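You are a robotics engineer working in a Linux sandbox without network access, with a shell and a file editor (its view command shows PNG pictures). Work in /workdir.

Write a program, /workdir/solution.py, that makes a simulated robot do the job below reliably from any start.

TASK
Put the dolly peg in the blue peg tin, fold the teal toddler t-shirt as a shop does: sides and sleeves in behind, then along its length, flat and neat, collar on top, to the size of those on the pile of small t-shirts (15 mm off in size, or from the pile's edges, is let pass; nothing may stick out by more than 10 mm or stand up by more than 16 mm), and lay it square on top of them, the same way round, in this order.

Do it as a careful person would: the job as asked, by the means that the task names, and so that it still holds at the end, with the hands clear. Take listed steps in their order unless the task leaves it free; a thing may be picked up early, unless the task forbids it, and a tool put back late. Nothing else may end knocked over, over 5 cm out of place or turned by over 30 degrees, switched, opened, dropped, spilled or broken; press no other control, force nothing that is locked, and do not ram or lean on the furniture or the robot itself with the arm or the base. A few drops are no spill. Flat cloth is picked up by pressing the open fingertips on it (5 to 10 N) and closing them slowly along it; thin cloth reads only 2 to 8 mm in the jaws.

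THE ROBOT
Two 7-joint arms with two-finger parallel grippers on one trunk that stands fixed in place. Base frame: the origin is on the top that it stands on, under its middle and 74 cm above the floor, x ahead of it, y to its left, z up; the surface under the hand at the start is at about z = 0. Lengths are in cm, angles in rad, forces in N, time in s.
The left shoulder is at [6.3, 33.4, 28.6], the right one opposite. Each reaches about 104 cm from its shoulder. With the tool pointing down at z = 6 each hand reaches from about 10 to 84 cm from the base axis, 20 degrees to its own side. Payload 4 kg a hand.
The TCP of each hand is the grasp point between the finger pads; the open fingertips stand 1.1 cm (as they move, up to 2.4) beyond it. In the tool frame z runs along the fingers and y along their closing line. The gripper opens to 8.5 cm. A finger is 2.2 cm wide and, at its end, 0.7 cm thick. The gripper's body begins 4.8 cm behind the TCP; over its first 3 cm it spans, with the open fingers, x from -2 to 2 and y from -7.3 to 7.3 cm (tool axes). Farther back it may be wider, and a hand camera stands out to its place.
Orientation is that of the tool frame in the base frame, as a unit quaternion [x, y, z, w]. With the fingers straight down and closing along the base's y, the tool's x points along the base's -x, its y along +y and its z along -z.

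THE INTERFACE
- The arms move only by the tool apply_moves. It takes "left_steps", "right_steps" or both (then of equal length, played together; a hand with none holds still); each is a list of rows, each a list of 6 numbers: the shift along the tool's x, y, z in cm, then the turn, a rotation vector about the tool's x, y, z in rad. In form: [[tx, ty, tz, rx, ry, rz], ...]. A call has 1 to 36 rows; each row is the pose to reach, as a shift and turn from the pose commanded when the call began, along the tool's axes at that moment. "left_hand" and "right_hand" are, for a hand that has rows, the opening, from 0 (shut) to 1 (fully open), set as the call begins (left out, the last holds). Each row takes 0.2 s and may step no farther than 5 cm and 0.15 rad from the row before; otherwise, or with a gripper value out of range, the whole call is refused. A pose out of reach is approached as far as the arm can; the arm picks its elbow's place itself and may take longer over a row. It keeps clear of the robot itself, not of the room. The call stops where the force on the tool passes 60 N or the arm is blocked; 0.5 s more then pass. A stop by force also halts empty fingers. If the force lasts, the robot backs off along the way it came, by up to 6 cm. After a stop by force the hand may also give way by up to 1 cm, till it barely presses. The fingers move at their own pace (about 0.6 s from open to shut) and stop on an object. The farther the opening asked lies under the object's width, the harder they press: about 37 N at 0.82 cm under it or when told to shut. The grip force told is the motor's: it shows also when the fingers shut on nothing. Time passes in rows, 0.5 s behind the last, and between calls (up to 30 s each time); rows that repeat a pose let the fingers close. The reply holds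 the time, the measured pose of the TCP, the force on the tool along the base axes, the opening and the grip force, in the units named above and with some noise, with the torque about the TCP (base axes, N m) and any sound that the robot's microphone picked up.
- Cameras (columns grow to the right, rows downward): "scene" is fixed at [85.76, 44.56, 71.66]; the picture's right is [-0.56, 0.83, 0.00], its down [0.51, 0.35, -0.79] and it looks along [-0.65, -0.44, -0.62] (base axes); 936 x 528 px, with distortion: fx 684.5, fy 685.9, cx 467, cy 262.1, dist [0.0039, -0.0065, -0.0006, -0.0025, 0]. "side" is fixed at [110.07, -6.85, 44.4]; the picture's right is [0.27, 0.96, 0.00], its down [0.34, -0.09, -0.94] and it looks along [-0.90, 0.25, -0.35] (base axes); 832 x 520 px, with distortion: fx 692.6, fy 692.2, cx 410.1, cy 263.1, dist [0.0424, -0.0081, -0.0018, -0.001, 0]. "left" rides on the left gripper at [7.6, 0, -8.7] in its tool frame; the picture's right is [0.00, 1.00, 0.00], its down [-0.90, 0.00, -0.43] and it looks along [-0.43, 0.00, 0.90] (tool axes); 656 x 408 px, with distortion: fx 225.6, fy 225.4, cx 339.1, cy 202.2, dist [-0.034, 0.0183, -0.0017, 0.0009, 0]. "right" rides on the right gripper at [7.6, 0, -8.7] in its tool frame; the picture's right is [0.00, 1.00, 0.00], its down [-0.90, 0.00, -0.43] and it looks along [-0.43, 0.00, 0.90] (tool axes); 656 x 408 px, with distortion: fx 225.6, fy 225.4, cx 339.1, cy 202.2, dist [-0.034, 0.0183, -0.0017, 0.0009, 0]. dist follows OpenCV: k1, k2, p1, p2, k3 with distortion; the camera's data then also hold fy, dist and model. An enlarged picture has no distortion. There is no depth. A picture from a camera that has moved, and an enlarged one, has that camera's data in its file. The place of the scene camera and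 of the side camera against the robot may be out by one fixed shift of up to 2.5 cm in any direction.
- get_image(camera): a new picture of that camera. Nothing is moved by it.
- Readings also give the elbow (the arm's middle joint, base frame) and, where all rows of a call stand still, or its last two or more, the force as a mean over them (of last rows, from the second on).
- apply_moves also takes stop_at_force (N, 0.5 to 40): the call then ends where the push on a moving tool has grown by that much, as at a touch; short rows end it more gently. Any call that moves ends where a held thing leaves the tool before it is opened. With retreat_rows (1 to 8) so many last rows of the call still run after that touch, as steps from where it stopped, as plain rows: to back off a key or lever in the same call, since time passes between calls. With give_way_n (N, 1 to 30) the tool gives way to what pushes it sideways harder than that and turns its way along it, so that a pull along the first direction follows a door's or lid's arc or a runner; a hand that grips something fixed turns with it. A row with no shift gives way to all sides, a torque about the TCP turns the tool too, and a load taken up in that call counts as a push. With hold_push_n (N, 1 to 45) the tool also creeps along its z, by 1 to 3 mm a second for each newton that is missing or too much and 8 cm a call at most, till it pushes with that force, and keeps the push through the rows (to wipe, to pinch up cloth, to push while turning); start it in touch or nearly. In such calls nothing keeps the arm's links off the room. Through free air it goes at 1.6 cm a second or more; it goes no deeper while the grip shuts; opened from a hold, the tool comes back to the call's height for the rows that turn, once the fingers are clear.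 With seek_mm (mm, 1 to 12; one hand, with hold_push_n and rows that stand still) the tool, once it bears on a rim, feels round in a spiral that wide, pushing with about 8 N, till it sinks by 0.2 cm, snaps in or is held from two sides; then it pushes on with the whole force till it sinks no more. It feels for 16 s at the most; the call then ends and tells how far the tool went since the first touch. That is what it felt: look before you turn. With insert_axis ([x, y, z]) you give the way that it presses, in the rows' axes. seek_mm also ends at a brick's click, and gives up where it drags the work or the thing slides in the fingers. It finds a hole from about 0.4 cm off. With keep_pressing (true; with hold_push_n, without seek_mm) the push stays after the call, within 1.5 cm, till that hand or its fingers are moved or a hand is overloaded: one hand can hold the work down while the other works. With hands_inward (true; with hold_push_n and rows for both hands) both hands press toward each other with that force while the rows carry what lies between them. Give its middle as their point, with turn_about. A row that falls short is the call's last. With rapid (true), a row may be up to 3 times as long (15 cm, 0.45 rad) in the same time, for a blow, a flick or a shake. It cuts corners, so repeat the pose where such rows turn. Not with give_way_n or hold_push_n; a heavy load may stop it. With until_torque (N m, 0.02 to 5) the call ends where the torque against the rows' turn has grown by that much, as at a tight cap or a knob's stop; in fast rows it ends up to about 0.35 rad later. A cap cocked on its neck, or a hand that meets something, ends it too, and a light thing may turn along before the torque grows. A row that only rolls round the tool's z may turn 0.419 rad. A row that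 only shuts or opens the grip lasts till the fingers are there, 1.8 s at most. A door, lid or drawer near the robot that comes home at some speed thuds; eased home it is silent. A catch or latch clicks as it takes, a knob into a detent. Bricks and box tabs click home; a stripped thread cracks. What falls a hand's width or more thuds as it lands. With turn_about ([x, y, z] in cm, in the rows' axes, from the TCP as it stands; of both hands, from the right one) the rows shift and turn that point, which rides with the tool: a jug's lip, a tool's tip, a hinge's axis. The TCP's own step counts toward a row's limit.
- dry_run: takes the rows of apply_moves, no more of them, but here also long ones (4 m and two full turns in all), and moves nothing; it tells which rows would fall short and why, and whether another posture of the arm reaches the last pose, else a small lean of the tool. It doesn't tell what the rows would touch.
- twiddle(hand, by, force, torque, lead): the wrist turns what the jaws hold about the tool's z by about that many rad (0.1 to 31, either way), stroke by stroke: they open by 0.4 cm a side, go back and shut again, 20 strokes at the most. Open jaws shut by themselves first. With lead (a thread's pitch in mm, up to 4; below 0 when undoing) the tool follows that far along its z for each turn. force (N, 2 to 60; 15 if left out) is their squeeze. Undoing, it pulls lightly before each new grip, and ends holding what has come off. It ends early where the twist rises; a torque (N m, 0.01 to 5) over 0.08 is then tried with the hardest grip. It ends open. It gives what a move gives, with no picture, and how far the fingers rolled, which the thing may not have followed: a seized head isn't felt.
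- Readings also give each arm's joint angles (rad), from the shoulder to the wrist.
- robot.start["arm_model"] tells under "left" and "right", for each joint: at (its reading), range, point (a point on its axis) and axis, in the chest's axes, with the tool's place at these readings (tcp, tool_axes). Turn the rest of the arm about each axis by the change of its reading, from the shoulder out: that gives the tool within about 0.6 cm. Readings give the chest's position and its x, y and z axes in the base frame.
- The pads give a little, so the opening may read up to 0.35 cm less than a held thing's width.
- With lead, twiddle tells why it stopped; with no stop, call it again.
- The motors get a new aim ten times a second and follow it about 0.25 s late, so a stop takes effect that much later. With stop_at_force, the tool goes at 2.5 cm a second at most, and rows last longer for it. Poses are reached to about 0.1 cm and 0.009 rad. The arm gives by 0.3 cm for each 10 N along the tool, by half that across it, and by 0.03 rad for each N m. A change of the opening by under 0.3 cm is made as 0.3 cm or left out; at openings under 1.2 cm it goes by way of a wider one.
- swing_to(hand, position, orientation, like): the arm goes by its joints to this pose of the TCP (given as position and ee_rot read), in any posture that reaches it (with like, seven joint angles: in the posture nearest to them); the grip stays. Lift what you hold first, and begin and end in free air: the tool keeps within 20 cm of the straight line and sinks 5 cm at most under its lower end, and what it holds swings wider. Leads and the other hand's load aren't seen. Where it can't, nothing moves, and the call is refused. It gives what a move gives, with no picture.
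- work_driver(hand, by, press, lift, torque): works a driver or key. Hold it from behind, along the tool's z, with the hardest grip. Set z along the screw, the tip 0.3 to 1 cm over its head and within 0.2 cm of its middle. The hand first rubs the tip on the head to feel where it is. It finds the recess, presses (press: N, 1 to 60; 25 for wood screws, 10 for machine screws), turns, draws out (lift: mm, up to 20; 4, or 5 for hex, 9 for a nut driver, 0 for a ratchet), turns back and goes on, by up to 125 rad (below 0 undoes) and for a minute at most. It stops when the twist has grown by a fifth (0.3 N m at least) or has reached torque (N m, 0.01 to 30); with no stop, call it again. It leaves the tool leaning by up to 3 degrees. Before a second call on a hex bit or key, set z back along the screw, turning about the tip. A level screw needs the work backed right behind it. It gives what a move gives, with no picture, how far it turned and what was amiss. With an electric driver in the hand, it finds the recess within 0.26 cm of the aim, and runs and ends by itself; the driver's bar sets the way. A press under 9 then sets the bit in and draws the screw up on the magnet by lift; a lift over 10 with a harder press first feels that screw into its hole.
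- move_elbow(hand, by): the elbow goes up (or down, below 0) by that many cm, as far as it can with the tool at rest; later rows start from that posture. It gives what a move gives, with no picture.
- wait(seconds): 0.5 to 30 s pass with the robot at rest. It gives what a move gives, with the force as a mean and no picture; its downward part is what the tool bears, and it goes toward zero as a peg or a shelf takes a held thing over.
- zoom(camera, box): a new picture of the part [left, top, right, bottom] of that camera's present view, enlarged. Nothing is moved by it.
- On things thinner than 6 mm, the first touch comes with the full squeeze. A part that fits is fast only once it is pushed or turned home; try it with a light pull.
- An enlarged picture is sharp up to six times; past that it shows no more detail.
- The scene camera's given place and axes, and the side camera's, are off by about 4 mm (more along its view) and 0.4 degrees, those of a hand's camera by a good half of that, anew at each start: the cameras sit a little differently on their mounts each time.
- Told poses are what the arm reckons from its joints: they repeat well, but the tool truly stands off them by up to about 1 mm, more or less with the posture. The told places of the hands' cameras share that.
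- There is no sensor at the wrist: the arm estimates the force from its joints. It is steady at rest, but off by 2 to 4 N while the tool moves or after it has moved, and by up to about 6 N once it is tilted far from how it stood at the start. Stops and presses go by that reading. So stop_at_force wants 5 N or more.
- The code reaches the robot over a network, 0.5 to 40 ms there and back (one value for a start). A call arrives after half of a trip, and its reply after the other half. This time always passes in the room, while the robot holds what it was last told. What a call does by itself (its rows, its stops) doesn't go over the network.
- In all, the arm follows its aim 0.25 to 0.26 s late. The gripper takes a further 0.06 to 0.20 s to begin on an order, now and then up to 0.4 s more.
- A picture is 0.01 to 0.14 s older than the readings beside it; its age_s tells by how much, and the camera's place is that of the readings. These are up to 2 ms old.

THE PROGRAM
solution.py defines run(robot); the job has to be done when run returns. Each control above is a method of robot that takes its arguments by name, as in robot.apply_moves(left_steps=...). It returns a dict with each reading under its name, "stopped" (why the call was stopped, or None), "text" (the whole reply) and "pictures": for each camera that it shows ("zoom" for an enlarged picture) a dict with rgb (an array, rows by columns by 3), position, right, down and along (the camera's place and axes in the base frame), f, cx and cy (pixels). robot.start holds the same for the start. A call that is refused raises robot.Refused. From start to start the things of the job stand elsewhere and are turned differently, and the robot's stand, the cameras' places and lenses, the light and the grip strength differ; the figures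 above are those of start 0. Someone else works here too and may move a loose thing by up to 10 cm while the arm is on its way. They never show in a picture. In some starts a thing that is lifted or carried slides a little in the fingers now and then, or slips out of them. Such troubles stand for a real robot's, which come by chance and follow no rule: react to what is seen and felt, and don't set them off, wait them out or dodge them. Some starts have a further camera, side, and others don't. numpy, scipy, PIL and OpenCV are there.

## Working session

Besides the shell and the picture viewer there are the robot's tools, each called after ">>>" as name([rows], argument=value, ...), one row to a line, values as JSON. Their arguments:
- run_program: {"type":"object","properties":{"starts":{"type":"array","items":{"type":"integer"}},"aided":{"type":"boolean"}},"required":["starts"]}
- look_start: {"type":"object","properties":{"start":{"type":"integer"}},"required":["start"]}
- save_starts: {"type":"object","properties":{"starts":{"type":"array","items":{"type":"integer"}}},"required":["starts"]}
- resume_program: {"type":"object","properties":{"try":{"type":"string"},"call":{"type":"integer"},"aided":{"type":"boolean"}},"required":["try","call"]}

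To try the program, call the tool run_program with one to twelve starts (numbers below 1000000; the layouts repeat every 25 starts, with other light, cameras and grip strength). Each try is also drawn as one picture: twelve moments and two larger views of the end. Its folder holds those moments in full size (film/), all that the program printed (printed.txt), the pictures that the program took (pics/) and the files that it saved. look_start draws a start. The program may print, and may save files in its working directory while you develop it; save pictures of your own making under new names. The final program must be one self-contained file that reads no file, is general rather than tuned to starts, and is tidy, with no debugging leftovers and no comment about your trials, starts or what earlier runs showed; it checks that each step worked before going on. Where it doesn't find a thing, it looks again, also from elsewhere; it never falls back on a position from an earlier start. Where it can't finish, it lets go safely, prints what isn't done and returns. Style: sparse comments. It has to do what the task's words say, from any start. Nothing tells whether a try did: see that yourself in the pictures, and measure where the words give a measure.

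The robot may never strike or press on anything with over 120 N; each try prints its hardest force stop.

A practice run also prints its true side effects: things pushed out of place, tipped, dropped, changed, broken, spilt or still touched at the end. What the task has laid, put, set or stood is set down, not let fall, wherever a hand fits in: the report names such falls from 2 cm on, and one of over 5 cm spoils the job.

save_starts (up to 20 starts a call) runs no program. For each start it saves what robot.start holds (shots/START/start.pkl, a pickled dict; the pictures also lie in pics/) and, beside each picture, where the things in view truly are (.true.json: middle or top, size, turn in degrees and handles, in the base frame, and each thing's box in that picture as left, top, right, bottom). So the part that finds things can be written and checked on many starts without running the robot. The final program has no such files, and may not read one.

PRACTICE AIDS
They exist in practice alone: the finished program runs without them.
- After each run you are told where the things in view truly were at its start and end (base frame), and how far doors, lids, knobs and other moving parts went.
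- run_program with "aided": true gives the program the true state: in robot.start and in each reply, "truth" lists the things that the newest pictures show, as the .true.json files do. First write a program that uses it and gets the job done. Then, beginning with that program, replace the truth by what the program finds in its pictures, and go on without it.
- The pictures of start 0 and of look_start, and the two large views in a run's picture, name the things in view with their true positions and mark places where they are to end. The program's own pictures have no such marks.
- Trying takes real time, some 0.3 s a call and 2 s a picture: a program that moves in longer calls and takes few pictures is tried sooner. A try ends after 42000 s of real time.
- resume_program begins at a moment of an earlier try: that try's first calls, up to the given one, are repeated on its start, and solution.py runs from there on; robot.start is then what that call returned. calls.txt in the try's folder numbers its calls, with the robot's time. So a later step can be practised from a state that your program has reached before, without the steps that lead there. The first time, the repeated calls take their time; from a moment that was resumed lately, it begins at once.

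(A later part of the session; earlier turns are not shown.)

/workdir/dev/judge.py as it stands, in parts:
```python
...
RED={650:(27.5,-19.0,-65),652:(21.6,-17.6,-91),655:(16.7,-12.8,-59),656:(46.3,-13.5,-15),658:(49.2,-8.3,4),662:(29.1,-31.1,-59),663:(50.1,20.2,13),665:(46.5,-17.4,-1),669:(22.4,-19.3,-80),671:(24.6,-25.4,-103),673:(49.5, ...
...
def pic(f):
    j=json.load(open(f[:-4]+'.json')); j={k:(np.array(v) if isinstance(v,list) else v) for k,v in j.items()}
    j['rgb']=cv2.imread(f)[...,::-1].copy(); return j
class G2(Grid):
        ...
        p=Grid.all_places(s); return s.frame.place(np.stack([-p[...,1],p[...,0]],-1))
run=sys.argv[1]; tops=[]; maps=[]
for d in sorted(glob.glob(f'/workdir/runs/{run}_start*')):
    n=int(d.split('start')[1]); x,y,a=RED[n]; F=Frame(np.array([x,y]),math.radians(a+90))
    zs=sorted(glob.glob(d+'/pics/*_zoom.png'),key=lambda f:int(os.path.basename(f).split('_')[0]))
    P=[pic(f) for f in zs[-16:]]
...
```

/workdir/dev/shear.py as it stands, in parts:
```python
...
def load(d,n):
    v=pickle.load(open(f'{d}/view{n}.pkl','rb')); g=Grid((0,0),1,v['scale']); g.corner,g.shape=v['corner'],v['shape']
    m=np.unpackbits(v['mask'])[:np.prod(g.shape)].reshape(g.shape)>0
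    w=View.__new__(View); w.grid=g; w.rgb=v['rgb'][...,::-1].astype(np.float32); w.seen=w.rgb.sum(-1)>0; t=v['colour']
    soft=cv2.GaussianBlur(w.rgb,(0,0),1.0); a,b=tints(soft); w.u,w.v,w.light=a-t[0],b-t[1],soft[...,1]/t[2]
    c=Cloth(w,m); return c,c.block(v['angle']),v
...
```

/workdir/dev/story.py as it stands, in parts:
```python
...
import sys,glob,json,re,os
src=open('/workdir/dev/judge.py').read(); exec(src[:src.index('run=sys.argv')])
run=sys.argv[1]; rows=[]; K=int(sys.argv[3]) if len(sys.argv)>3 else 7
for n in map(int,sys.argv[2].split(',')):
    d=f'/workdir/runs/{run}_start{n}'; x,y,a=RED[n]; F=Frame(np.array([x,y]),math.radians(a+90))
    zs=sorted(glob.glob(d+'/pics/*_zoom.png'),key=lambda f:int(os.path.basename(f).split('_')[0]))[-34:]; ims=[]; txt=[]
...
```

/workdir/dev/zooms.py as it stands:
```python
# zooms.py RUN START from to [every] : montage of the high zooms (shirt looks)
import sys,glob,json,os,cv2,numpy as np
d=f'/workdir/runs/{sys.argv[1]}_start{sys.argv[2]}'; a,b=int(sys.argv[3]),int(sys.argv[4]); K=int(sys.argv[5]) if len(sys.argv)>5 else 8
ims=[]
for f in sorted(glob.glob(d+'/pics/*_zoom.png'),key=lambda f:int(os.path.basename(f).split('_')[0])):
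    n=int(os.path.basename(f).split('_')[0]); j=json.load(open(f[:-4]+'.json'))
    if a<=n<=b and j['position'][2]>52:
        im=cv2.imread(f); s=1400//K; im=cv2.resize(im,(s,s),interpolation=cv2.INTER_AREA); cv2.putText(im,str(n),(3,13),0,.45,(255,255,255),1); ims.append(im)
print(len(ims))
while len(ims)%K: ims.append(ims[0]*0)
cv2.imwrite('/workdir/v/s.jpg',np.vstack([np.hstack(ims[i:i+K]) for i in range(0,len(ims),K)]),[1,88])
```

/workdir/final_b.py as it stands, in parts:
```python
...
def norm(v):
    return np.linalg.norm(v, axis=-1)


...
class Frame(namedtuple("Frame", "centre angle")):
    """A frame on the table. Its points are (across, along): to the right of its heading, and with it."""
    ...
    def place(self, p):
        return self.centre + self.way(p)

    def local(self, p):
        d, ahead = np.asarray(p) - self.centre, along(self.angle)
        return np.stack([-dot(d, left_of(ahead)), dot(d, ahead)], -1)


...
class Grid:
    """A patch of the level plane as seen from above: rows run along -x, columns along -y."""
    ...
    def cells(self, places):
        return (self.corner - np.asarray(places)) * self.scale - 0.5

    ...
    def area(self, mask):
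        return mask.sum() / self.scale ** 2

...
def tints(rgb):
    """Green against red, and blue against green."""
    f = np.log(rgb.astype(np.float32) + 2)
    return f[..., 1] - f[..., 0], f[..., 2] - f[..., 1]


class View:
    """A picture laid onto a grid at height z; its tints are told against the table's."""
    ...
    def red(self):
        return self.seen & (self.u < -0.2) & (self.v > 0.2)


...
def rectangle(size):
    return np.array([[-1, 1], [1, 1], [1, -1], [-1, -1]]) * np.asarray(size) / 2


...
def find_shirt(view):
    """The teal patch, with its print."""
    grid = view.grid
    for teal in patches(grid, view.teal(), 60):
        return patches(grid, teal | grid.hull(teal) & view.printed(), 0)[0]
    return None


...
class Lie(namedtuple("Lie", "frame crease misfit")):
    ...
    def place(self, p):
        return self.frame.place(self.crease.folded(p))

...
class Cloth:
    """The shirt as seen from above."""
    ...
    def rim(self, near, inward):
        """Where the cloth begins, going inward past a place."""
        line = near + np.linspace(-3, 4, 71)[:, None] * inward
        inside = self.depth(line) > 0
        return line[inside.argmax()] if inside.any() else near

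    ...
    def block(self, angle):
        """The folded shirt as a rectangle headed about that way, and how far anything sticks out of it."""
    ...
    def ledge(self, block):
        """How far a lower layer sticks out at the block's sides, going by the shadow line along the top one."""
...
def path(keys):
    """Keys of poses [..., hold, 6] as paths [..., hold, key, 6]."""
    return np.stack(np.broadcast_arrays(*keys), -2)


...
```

View /workdir/v/s.jpg

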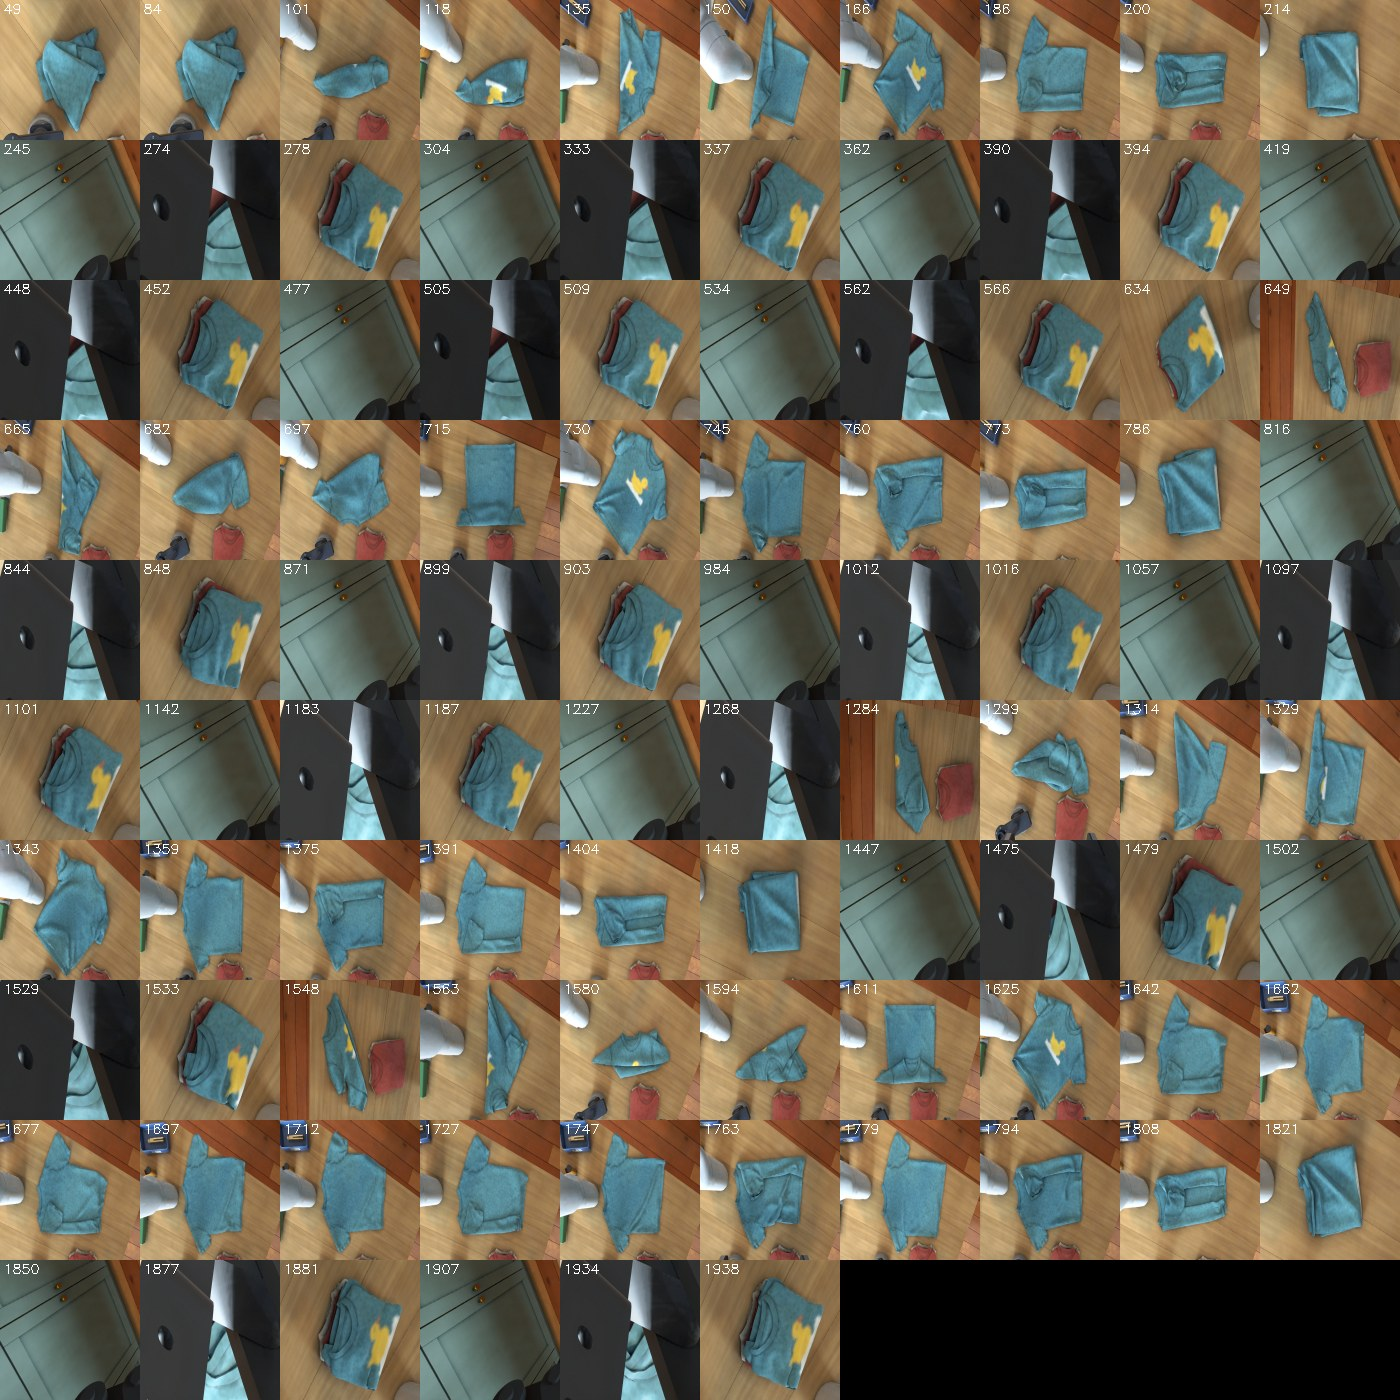

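```bash
cd /workdir; d=runs/046_start691; python3 - <<'E'
import glob,json,os,numpy as np,cv2
d='/workdir/runs/046_start691'; ims=[]
for f in sorted(glob.glob(d+'/pics/*.png'),key=lambda f:int(os.path.basename(f).split('_')[0])):
    n=int(os.path.basename(f).split('_')[0])
    if n<20 or 210<=n<=280:
        j=json.load(open(f[:-4]+'.json')); print(os.path.basename(f),np.round(j['position'],1),np.round(j['along'],2))
        im=cv2.resize(cv2.imread(f),(328,204),interpolation=cv2.INTER_AREA); cv2.putText(im,os.path.basename(f),(3,13),0,.45,(255,255,255),1); ims.append(im)
K=5
while len(ims)%K: ims.append(ims[0]*0)
cv2.imwrite('/workdir/v/s.jpg',np.vstack([np.hstack(ims[i:i+K]) for i in range(0,len(ims),K)]),[1,88])
E
sed -n 205,285p $d/calls.txt | awk '{printf "%s:%s:%s ",$1,$2,$4} END{print ""}'; sed -n 105,151p src/a_core.py
```

```text
000_scene.png [85.4 38.3 79.4] [-0.6  -0.38 -0.7 ]
000_left.png [44.1 35.5 38.1] [ 0.43 -0.   -0.9 ]
000_right.png [ 36.1 -14.2  42.6] [ 0.43 -0.   -0.9 ]
000_side.png [143.1  49.7  42.1] [-0.91 -0.35 -0.22]
005_left.png [38.  26.1 57.9] [-0.27  0.05 -0.96]
006_right.png [ 37.9 -26.   58. ] [-0.26 -0.06 -0.96]
009_left.png [46.  -0.  57.8] [-0.21  0.17 -0.96]
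013_left.png [53.2  8.5 47.8] [-0.24  0.13 -0.96]
014_zoom.png [53.2  8.5 47.8] [-0.24  0.13 -0.96]
018_right.png [47.4 -3.5 44.8] [-0.23 -0.16 -0.96]
019_zoom.png [47.4 -3.5 44.8] [-0.23 -0.16 -0.96]
213_right.png [28.1 13.4 58.1] [-0.12 -0.24 -0.96]
214_zoom.png [28.1 13.4 58.1] [-0.12 -0.24 -0.96]
217_left.png [ 25.5 -12.7  47.9] [-0.11  0.25 -0.96]
218_zoom.png [ 25.5 -12.7  47.9] [-0.11  0.25 -0.96]
231_left.png [ 25.6 -12.7  57.9] [-0.11  0.25 -0.96]
234_left.png [66.4 50.8 57.2] [-0.12 -0.03 -0.99]
237_left.png [24.6 -8.6 57.9] [-0.11  0.25 -0.96]
241_left.png [64.5 51.1 57.3] [-0.12 -0.04 -0.99]
244_left.png [24.2 -9.3 57.9] [-0.11  0.25 -0.96]
245_zoom.png [24.2 -9.3 57.9] [-0.11  0.25 -0.96]
260_left.png [65.  51.  57.3] [-0.12 -0.03 -0.99]
263_left.png [24.1 -9.2 57.9] [-0.11  0.25 -0.96]
266_left.png [65.  51.4 57.2] [-0.12 -0.04 -0.99]
269_left.png [24.2 -9.1 57.9] [-0.11  0.25 -0.96]
273_left.png [65.  51.3 57.4] [-0.12 -0.04 -0.99]
274_zoom.png [65.  51.3 57.3] [-0.12 -0.04 -0.99]
277_left.png [38.  25.9 57.9] [-0.27  0.06 -0.96]
278_zoom.png [37.9 25.9 57.9] [-0.27  0.06 -0.96]
205:449.2:get_image 206:449.3:dry_run 207:454.8:apply_moves 208:454.9:get_image 209:454.9:zoom 210:458.6:dry_run 211:464.4:apply_moves 212:464.5:dry_run 213:465.4:apply_moves 214:466.5:apply_moves 215:467.6:apply_moves 216:468.8:apply_moves 217:469.9:apply_moves 218:471.1:apply_moves 219:472.0:apply_moves 220:473.1:apply_moves 221:473.2:dry_run 222:476.9:apply_moves 223:476.9:get_image 224:477.0:dry_run 225:482.7:apply_moves 226:482.7:get_image 227:482.8:dry_run 228:488.3:apply_moves 229:488.3:get_image 230:488.4:dry_run 231:493.9:apply_moves 232:493.9:get_image 233:494.1:dry_run 234:499.6:apply_moves 235:499.6:get_image 236:499.6:zoom 237:499.7:dry_run 238:503.8:apply_moves 239:503.8:get_image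 240:503.9:zoom 241:504.1:dry_run 242:508.2:apply_moves 243:512.5:apply_moves 244:515.0:move_elbow 245:516.0:apply_moves 246:516.0:dry_run 247:517.1:apply_moves 248:518.0:apply_moves 249:519.1:apply_moves 250:519.2:dry_run 251:525.1:apply_moves 252:525.1:get_image 253:525.2:dry_run 254:530.8:apply_moves 255:530.8:get_image 256:530.9:dry_run 257:536.5:apply_moves 258:536.5:get_image 259:536.6:dry_run 260:542.2:apply_moves 261:542.2:get_image 262:542.3:dry_run 263:548.0:apply_moves 264:548.0:get_image 265:548.0:zoom 266:551.5:dry_run 267:557.3:apply_moves 268:557.4:dry_run 269:558.3:apply_moves 270:559.4:apply_moves 271:560.5:apply_moves 272:561.7:apply_moves 273:563.0:apply_moves 274:564.4:apply_moves 275:565.5:apply_moves 276:566.8:apply_moves 277:566.9:dry_run 278:570.6:apply_moves 279:570.6:get_image 280:570.7:dry_run 281:576.4:apply_moves 282:576.4:get_image 283:576.5:dry_run 284:582.0:apply_moves 285:582.0:get_image 
    HAND_BALLS = slice(10, None)

    def __init__(self, base):
        self.base, self.shoulder = base, at(base, SHOULDER_Z)

    def inward(self, p):
        """The yaw that has the wrist in the middle of its range."""
        return heading(p[..., :2] - self.base) + math.pi

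    def joints(self, q):
        """Elbow and wrist, and how far the arm is from each end of its reach."""
        way = pointing(q)
        wrist = q[..., :3] - HAND * way
        span = norm(wrist - self.shoulder)
        ahead = unit(wrist - self.shoulder)
        cos = np.clip((UPPER ** 2 + span ** 2 - FORE ** 2) / (2 * UPPER * span), -1, 1)[..., None]
        elbow = self.shoulder + UPPER * (cos * ahead + np.sqrt(1 - cos ** 2) * unit(UP - ahead * ahead[..., 2:]))
        bend = np.arccos(np.clip(dot(unit(wrist - elbow), way), -1, 1))
        out = norm(wrist[..., :2] - self.base)
        return elbow, wrist, np.stack([span - 25.5, 70.5 - span, (1.92 - bend) * 30, out - 14], -1)

    def twist(self, q):
        return self.inward(self.joints(q)[1]) - q[..., 3]

    def balls(self, q):
        elbow, wrist, _ = self.joints(q)
        way, tip = pointing(q), q[..., :3]
        side = np.concatenate([-along(q[..., 3]), 0 * tip[..., :1]], -1)
        side = unit(side - way * dot(side, way)[..., None])
        jaw = np.cross(way, side)
        points = [0 * tip + at(self.base, z) for z in (8, 18, SHOULDER_Z)]
        points += [self.shoulder + (elbow - self.shoulder) * t for t in (0.25, 0.5, 0.75, 1)]
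        points += [elbow + (wrist - elbow) * t for t in (0.33, 0.67, 1)]
        points += [tip - way * d for d in (28, 23, 18, 13)]
        points += [tip - way * d + jaw * aside for d, aside in ((8, 2.8), (8, -2.8), (2.5, 1.5), (2.5, -1.5))]
        points += [tip - way * 12 + side * 7.6]
        return np.stack(points, -2)

    def eye_pose(self, over, distance=58):
        """The pose that has the camera look at a place from as nearly above as it can, past the fingers."""
        out, tries = unit(over - self.base), []
        for tilt in sorted(np.arange(-10, 17) * 0.05, key=abs):
            q = pose(over - out * distance * math.sin(tilt), distance * math.cos(tilt), self.inward(over), out * (tilt + 0.17))
            q[:3] -= rotation(q).apply(CAMERA_AT)
            tries.append(q)
        return max(tries, key=lambda q: min(*self.joints(q)[2], 1.5))
```

View /workdir/v/s.jpg

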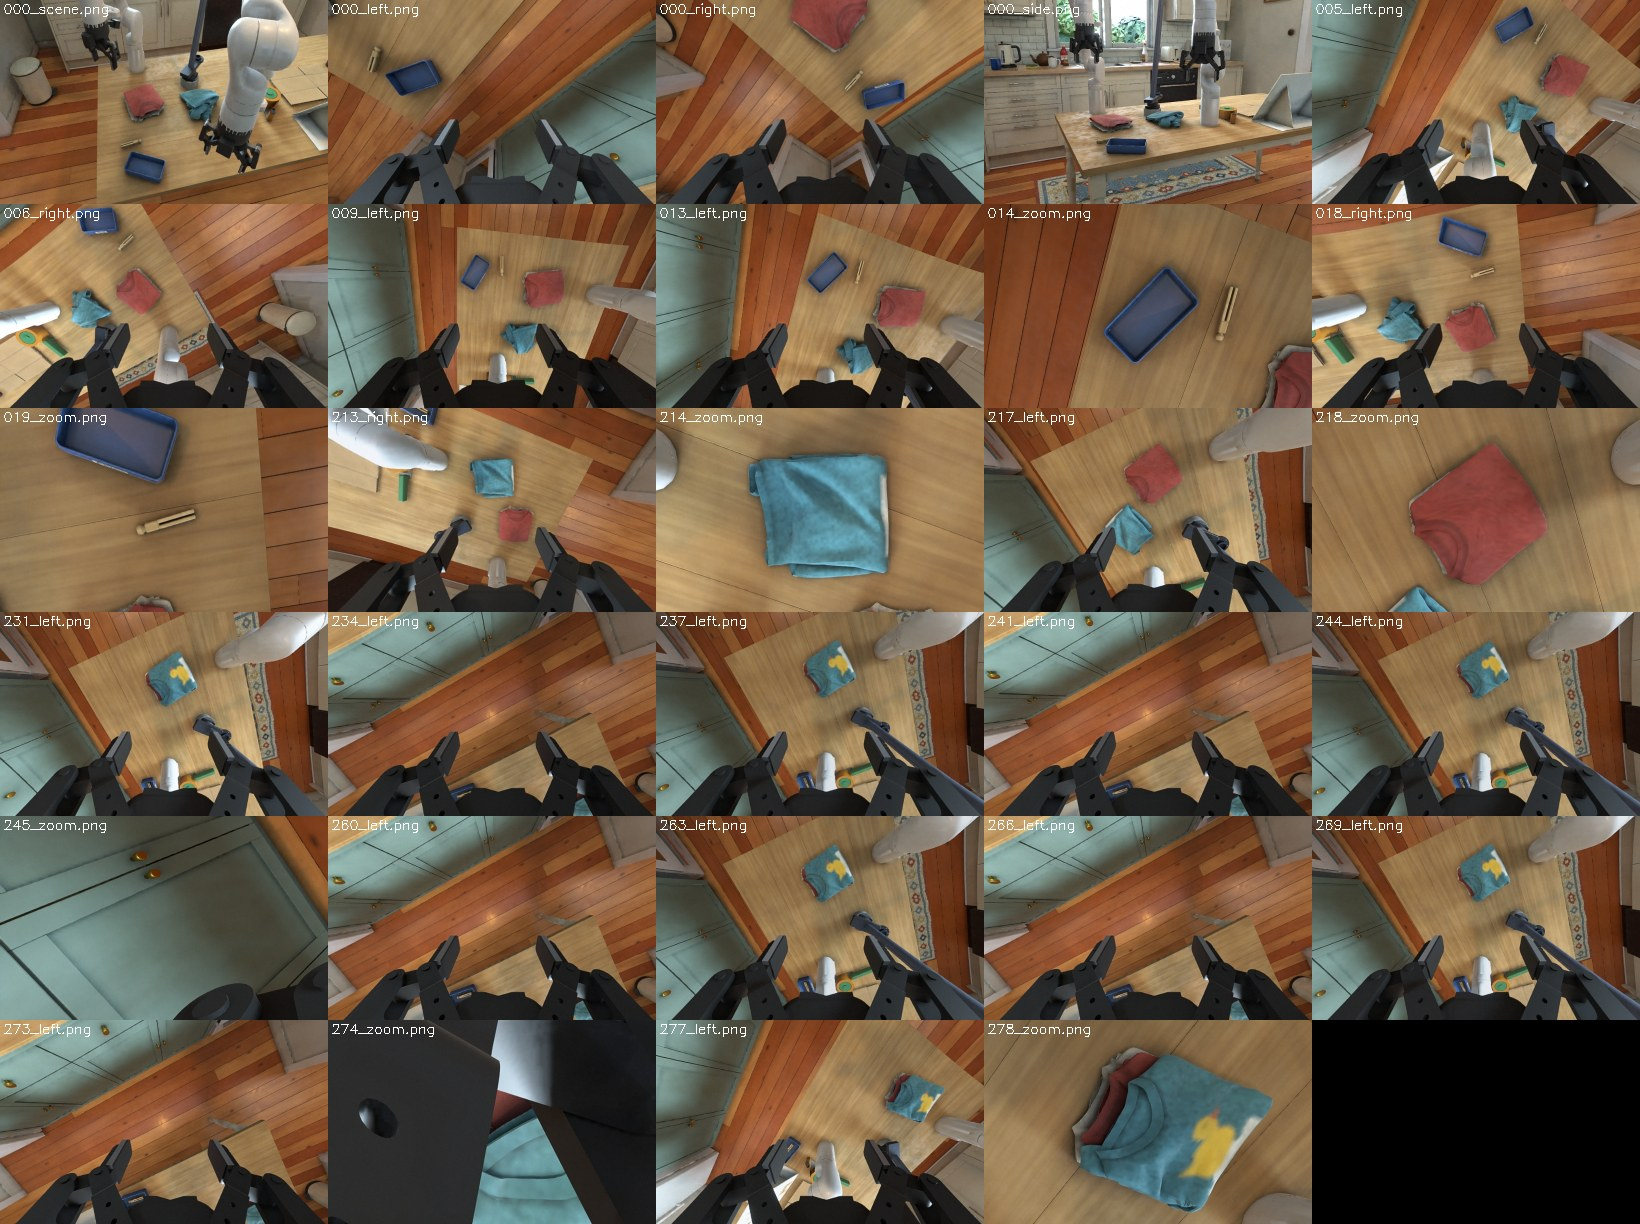

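```bash
cd /workdir; python3 dev/zooms.py 046 686 0 3000 10; cp v/s.jpg v/a.jpg; python3 dev/zooms.py 046 692 0 3000 10; cp v/s.jpg v/b.jpg
```

```text
105
43
```

View /workdir/v/a.jpg

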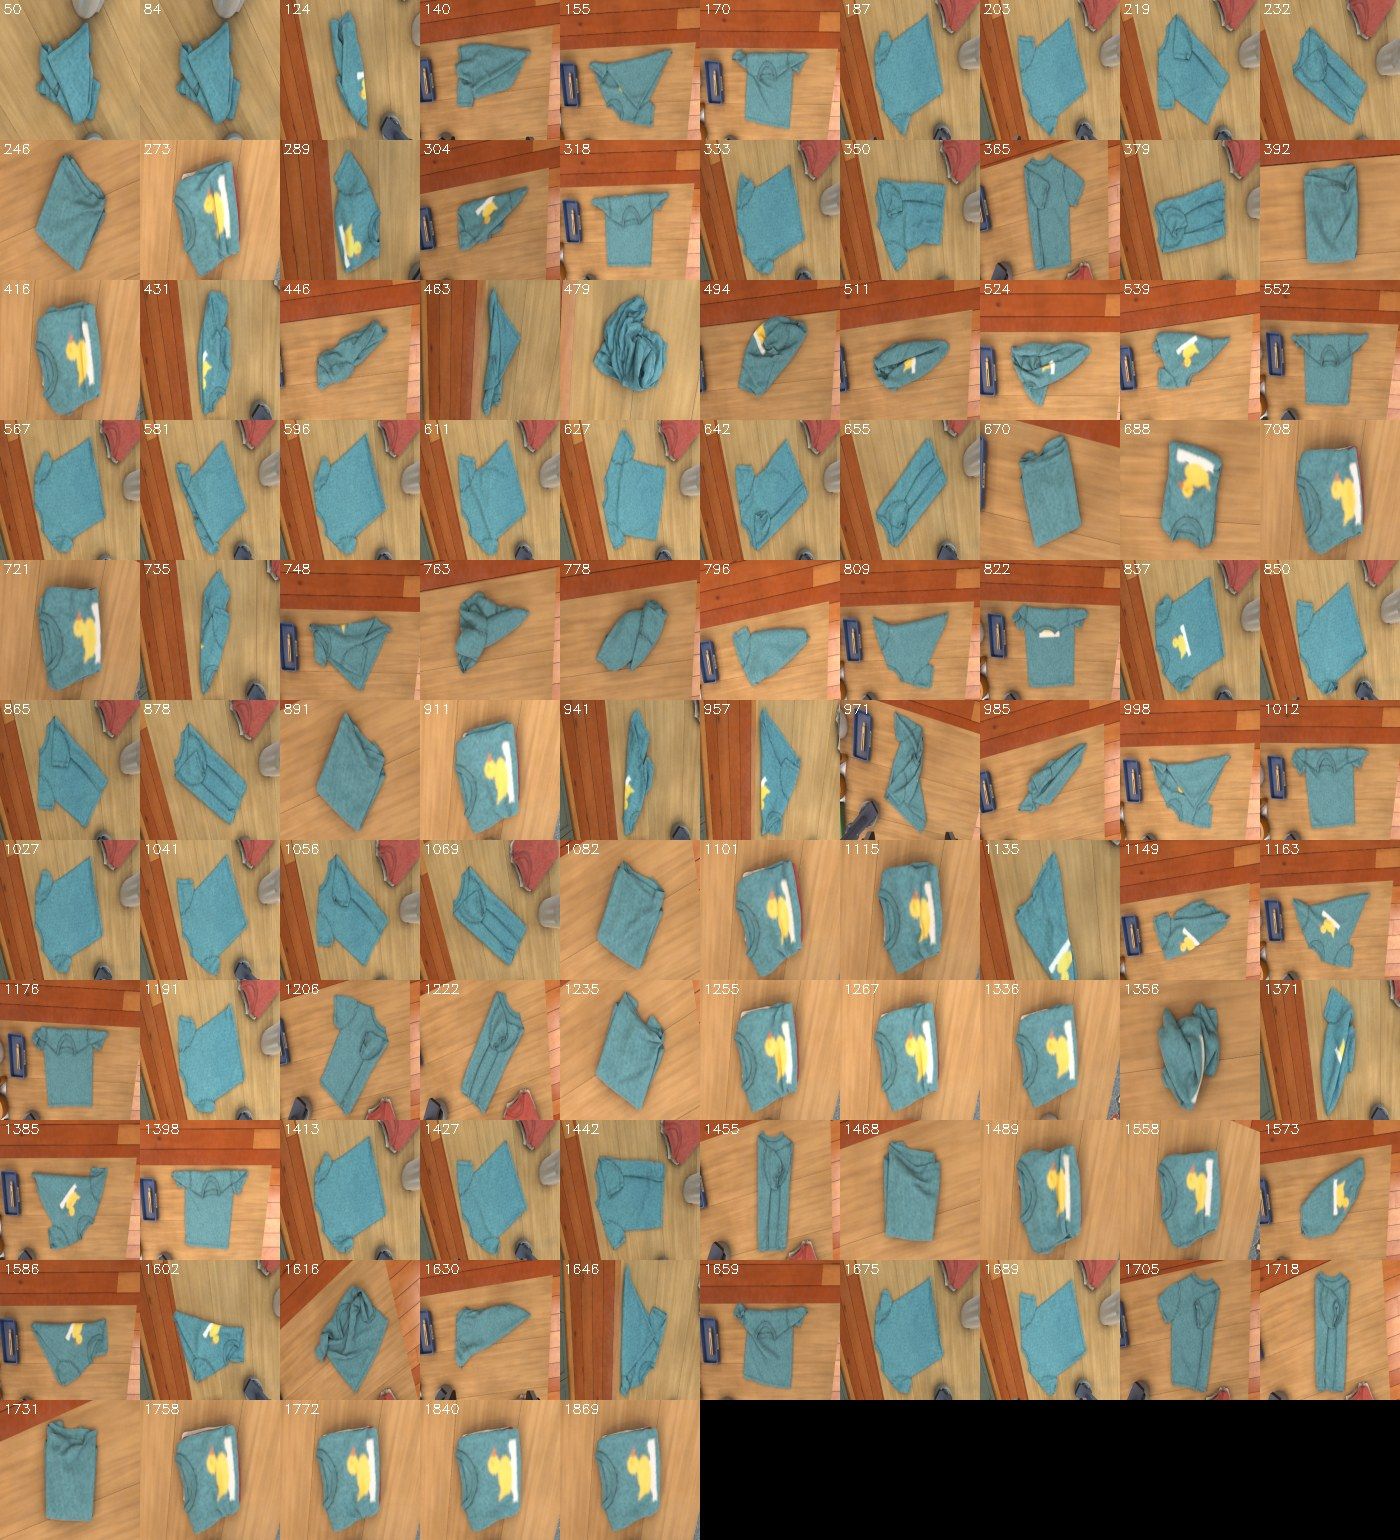

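View /workdir/v/b.jpg

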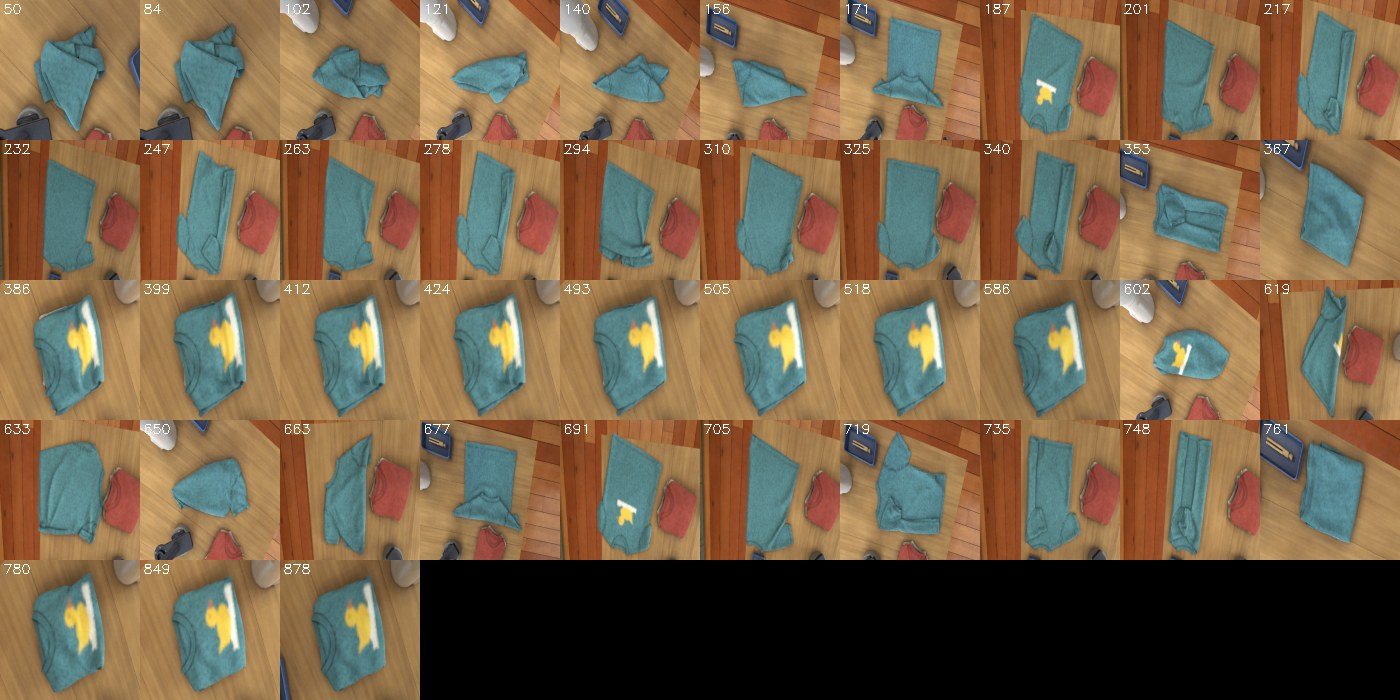

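```bash
cd /workdir; cat > dev/rejects.py <<'E'
# rejects.py RUN starts : last look at each stacking
import sys,glob,json,re,os
src=open('/workdir/dev/judge.py').read(); exec(src[:src.index('run=sys.argv')])
run=sys.argv[1]; out=[]
for n in map(int,sys.argv[2].split(',')):
    d=f'/workdir/runs/{run}_start{n}'; x,y,a=RED[n]; F=Frame(np.array([x,y]),math.radians(a+90))
    zs=sorted(glob.glob(d+'/pics/*_zoom.png'),key=lambda f:int(os.path.basename(f).split('_')[0])); ims=[]; txt=[]
    def flush():
        if ims: print(n,'\n    '.join(txt if len(txt)<3 else [txt[0],f'({len(txt)-2} more) '+txt[-1]])); out.append(ims[-1])
        ims.clear(); txt.clear()
    for f in zs:
        j=json.load(open(f[:-4]+'.json'))
        if j['position'][2]<52: continue
        if norm(j['position'][:2]-F.centre)>14: flush(); continue
        p=pic(f)
        g=G2(F,13,10); flat=Grid((0,0),13,10); v=View(p,g,5.3,(0,0,1)); rgb=v.rgb; rim=np.ones(g.shape,bool); rim[12:-12,12:-12]=False
        u_,v_=tints(rgb); wood=rim&v.seen&(v_<-0.1)
        if wood.sum()<100: continue
        v=View(p,g,5.3,(np.median(u_[wood]),np.median(v_[wood]),np.median(rgb[wood,1]))); v.grid=flat; m=find_shirt(v)
        if m is None or not 260<flat.area(m)<420 or v.red().sum()>6000: flush(); continue
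        c=Cloth(v,m); b=c.block(0.0)
        im=np.clip(rgb*130/np.median(rgb[m,1]),0,255).astype(np.uint8)[...,::-1].copy()
        cv2.polylines(im,[np.round(flat.cells(Frame(np.zeros(2),0.).place(rectangle((18,19.9))))[:,::-1]).astype(np.int32)],True,(0,255,255),1)
        k=os.path.basename(f).split('_')[0]; cv2.putText(im,f'{n} {k}',(3,12),0,.45,(255,255,255),1); ims.append(im)
        o=Frame(np.zeros(2),0.).local(b.frame.centre)
        txt.append(f'{k}: ({o[0]:.1f},{o[1]:.1f},{math.degrees(b.frame.angle):.0f}d) w{b.size[0]:.1f}/{b.widest:.1f} l{b.size[1]:.1f} rag {b.ragged:.1f} ledge {c.ledge(b):.1f}')
    flush()
K=6
while len(out)%K: out.append(out[0]*0)
cv2.imwrite('/workdir/v/s.jpg',np.vstack([np.hstack(out[i:i+K]) for i in range(0,len(out),K)]),[1,90])
E
python3 dev/rejects.py 046 676,678,679,682,684,685,686,689,692,693,695
```

```text
676 367: (0.7,0.0,-7d) w16.5/17.9 l18.5 rag 0.9 ledge -0.2
    (2 more) 482: (0.3,-0.3,-2d) w16.9/17.3 l19.1 rag 0.2 ledge -0.2
678 299: (-0.5,0.8,2d) w17.7/18.5 l19.2 rag 0.5 ledge -0.2
    (2 more) 409: (-0.6,0.2,2d) w18.0/18.6 l19.7 rag 0.3 ledge -0.2
679 303: (-0.8,-0.2,-6d) w17.7/19.1 l18.6 rag 0.9 ledge -0.2
    (1 more) 385: (-0.5,-0.3,-2d) w18.1/19.1 l19.5 rag 0.7 ledge -0.2
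679 549: (-1.1,-0.4,2d) w17.4/18.5 l19.7 rag 0.9 ledge -0.2
    (2 more) 659: (-0.5,-0.1,-1d) w17.7/18.5 l20.6 rag 0.6 ledge -0.2
682 278: (0.5,-1.2,2d) w17.6/17.9 l19.0 rag 0.2 ledge -0.2
    (2 more) 390: (0.5,-0.3,2d) w17.7/18.0 l20.1 rag 0.2 ledge -0.2
684 201: (-1.1,-0.7,6d) w17.1/17.8 l19.5 rag 0.4 ledge -0.2
    (1 more) 283: (-0.3,-0.2,-1d) w17.7/18.0 l20.1 rag 0.2 ledge -0.2
685 238: (-0.5,0.7,3d) w18.1/19.8 l19.9 rag 1.2 ledge 1.4
    (1 more) 320: (-0.2,0.3,1d) w18.3/19.9 l21.2 rag 1.2 ledge 1.5
685 509: (0.8,0.5,-7d) w17.4/18.6 l18.7 rag 0.6 ledge -0.2
    (2 more) 640: (0.6,0.0,-1d) w17.8/18.8 l19.7 rag 0.5 ledge -0.2
686 273: (-0.6,0.8,11d) w18.6/20.1 l19.1 rag 1.1 ledge 2.0
686 416: (-0.1,-0.1,1d) w19.2/21.5 l19.5 rag 1.3 ledge 0.7
686 708: (-0.3,1.0,-2d) w17.9/19.8 l18.4 rag 1.0 ledge -0.2
    721: (-0.3,0.2,-2d) w18.1/20.1 l18.7 rag 1.1 ledge -0.2
686 911: (-0.6,0.8,3d) w19.2/20.2 l19.4 rag 0.7 ledge 0.9
686 1101: (-0.6,0.8,8d) w18.3/20.0 l18.8 rag 1.1 ledge 0.5
    1115: (-0.2,0.2,3d) w18.5/20.3 l19.1 rag 1.1 ledge 0.9
686 1255: (-0.4,0.7,4d) w18.0/19.2 l19.0 rag 0.8 ledge -0.2
    (1 more) 1336: (-0.7,-0.1,2d) w18.2/19.2 l20.2 rag 0.6 ledge -0.2
686 1489: (0.3,0.4,0d) w17.7/20.0 l19.2 rag 1.2 ledge 1.0
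    1558: (0.2,-0.1,1d) w17.9/20.2 l21.1 rag 1.2 ledge 0.5
686 1758: (-0.8,0.5,4d) w17.0/18.8 l18.6 rag 1.0 ledge -0.2
    (2 more) 1869: (-0.4,0.1,-1d) w17.3/18.8 l20.0 rag 1.0 ledge -0.2
689 249: (0.2,0.4,-1d) w16.8/17.9 l19.2 rag 0.9 ledge 0.7
    (1 more) 381: (0.5,0.2,-2d) w17.1/17.9 l19.3 rag 0.5 ledge 0.6
692 386: (-0.4,0.1,4d) w17.4/18.6 l18.9 rag 0.7 ledge 0.8
    (6 more) 586: (-0.3,-0.2,2d) w17.8/19.3 l19.9 rag 0.9 ledge 1.0
692 780: (0.1,0.2,1d) w17.3/18.3 l19.5 rag 0.6 ledge -0.2
    (1 more) 878: (0.1,-0.1,-0d) w17.8/18.7 l20.4 rag 0.5 ledge -0.2
693 201: (-0.3,-0.1,4d) w18.0/18.9 l19.2 rag 0.5 ledge 0.7
    272: (-0.5,-0.2,3d) w18.4/19.2 l19.8 rag 0.5 ledge 0.5
693 570: (-0.1,0.4,-0d) w17.5/18.3 l18.9 rag 0.6 ledge -0.2
    639: (-0.2,0.1,-1d) w17.9/18.9 l20.0 rag 0.8 ledge 0.7
695 264: (-0.5,0.2,-2d) w16.9/17.5 l19.2 rag 0.5 ledge -0.2
    (2 more) 381: (-0.2,-0.1,-3d) w17.5/18.0 l20.4 rag 0.3 ledge -0.2
```

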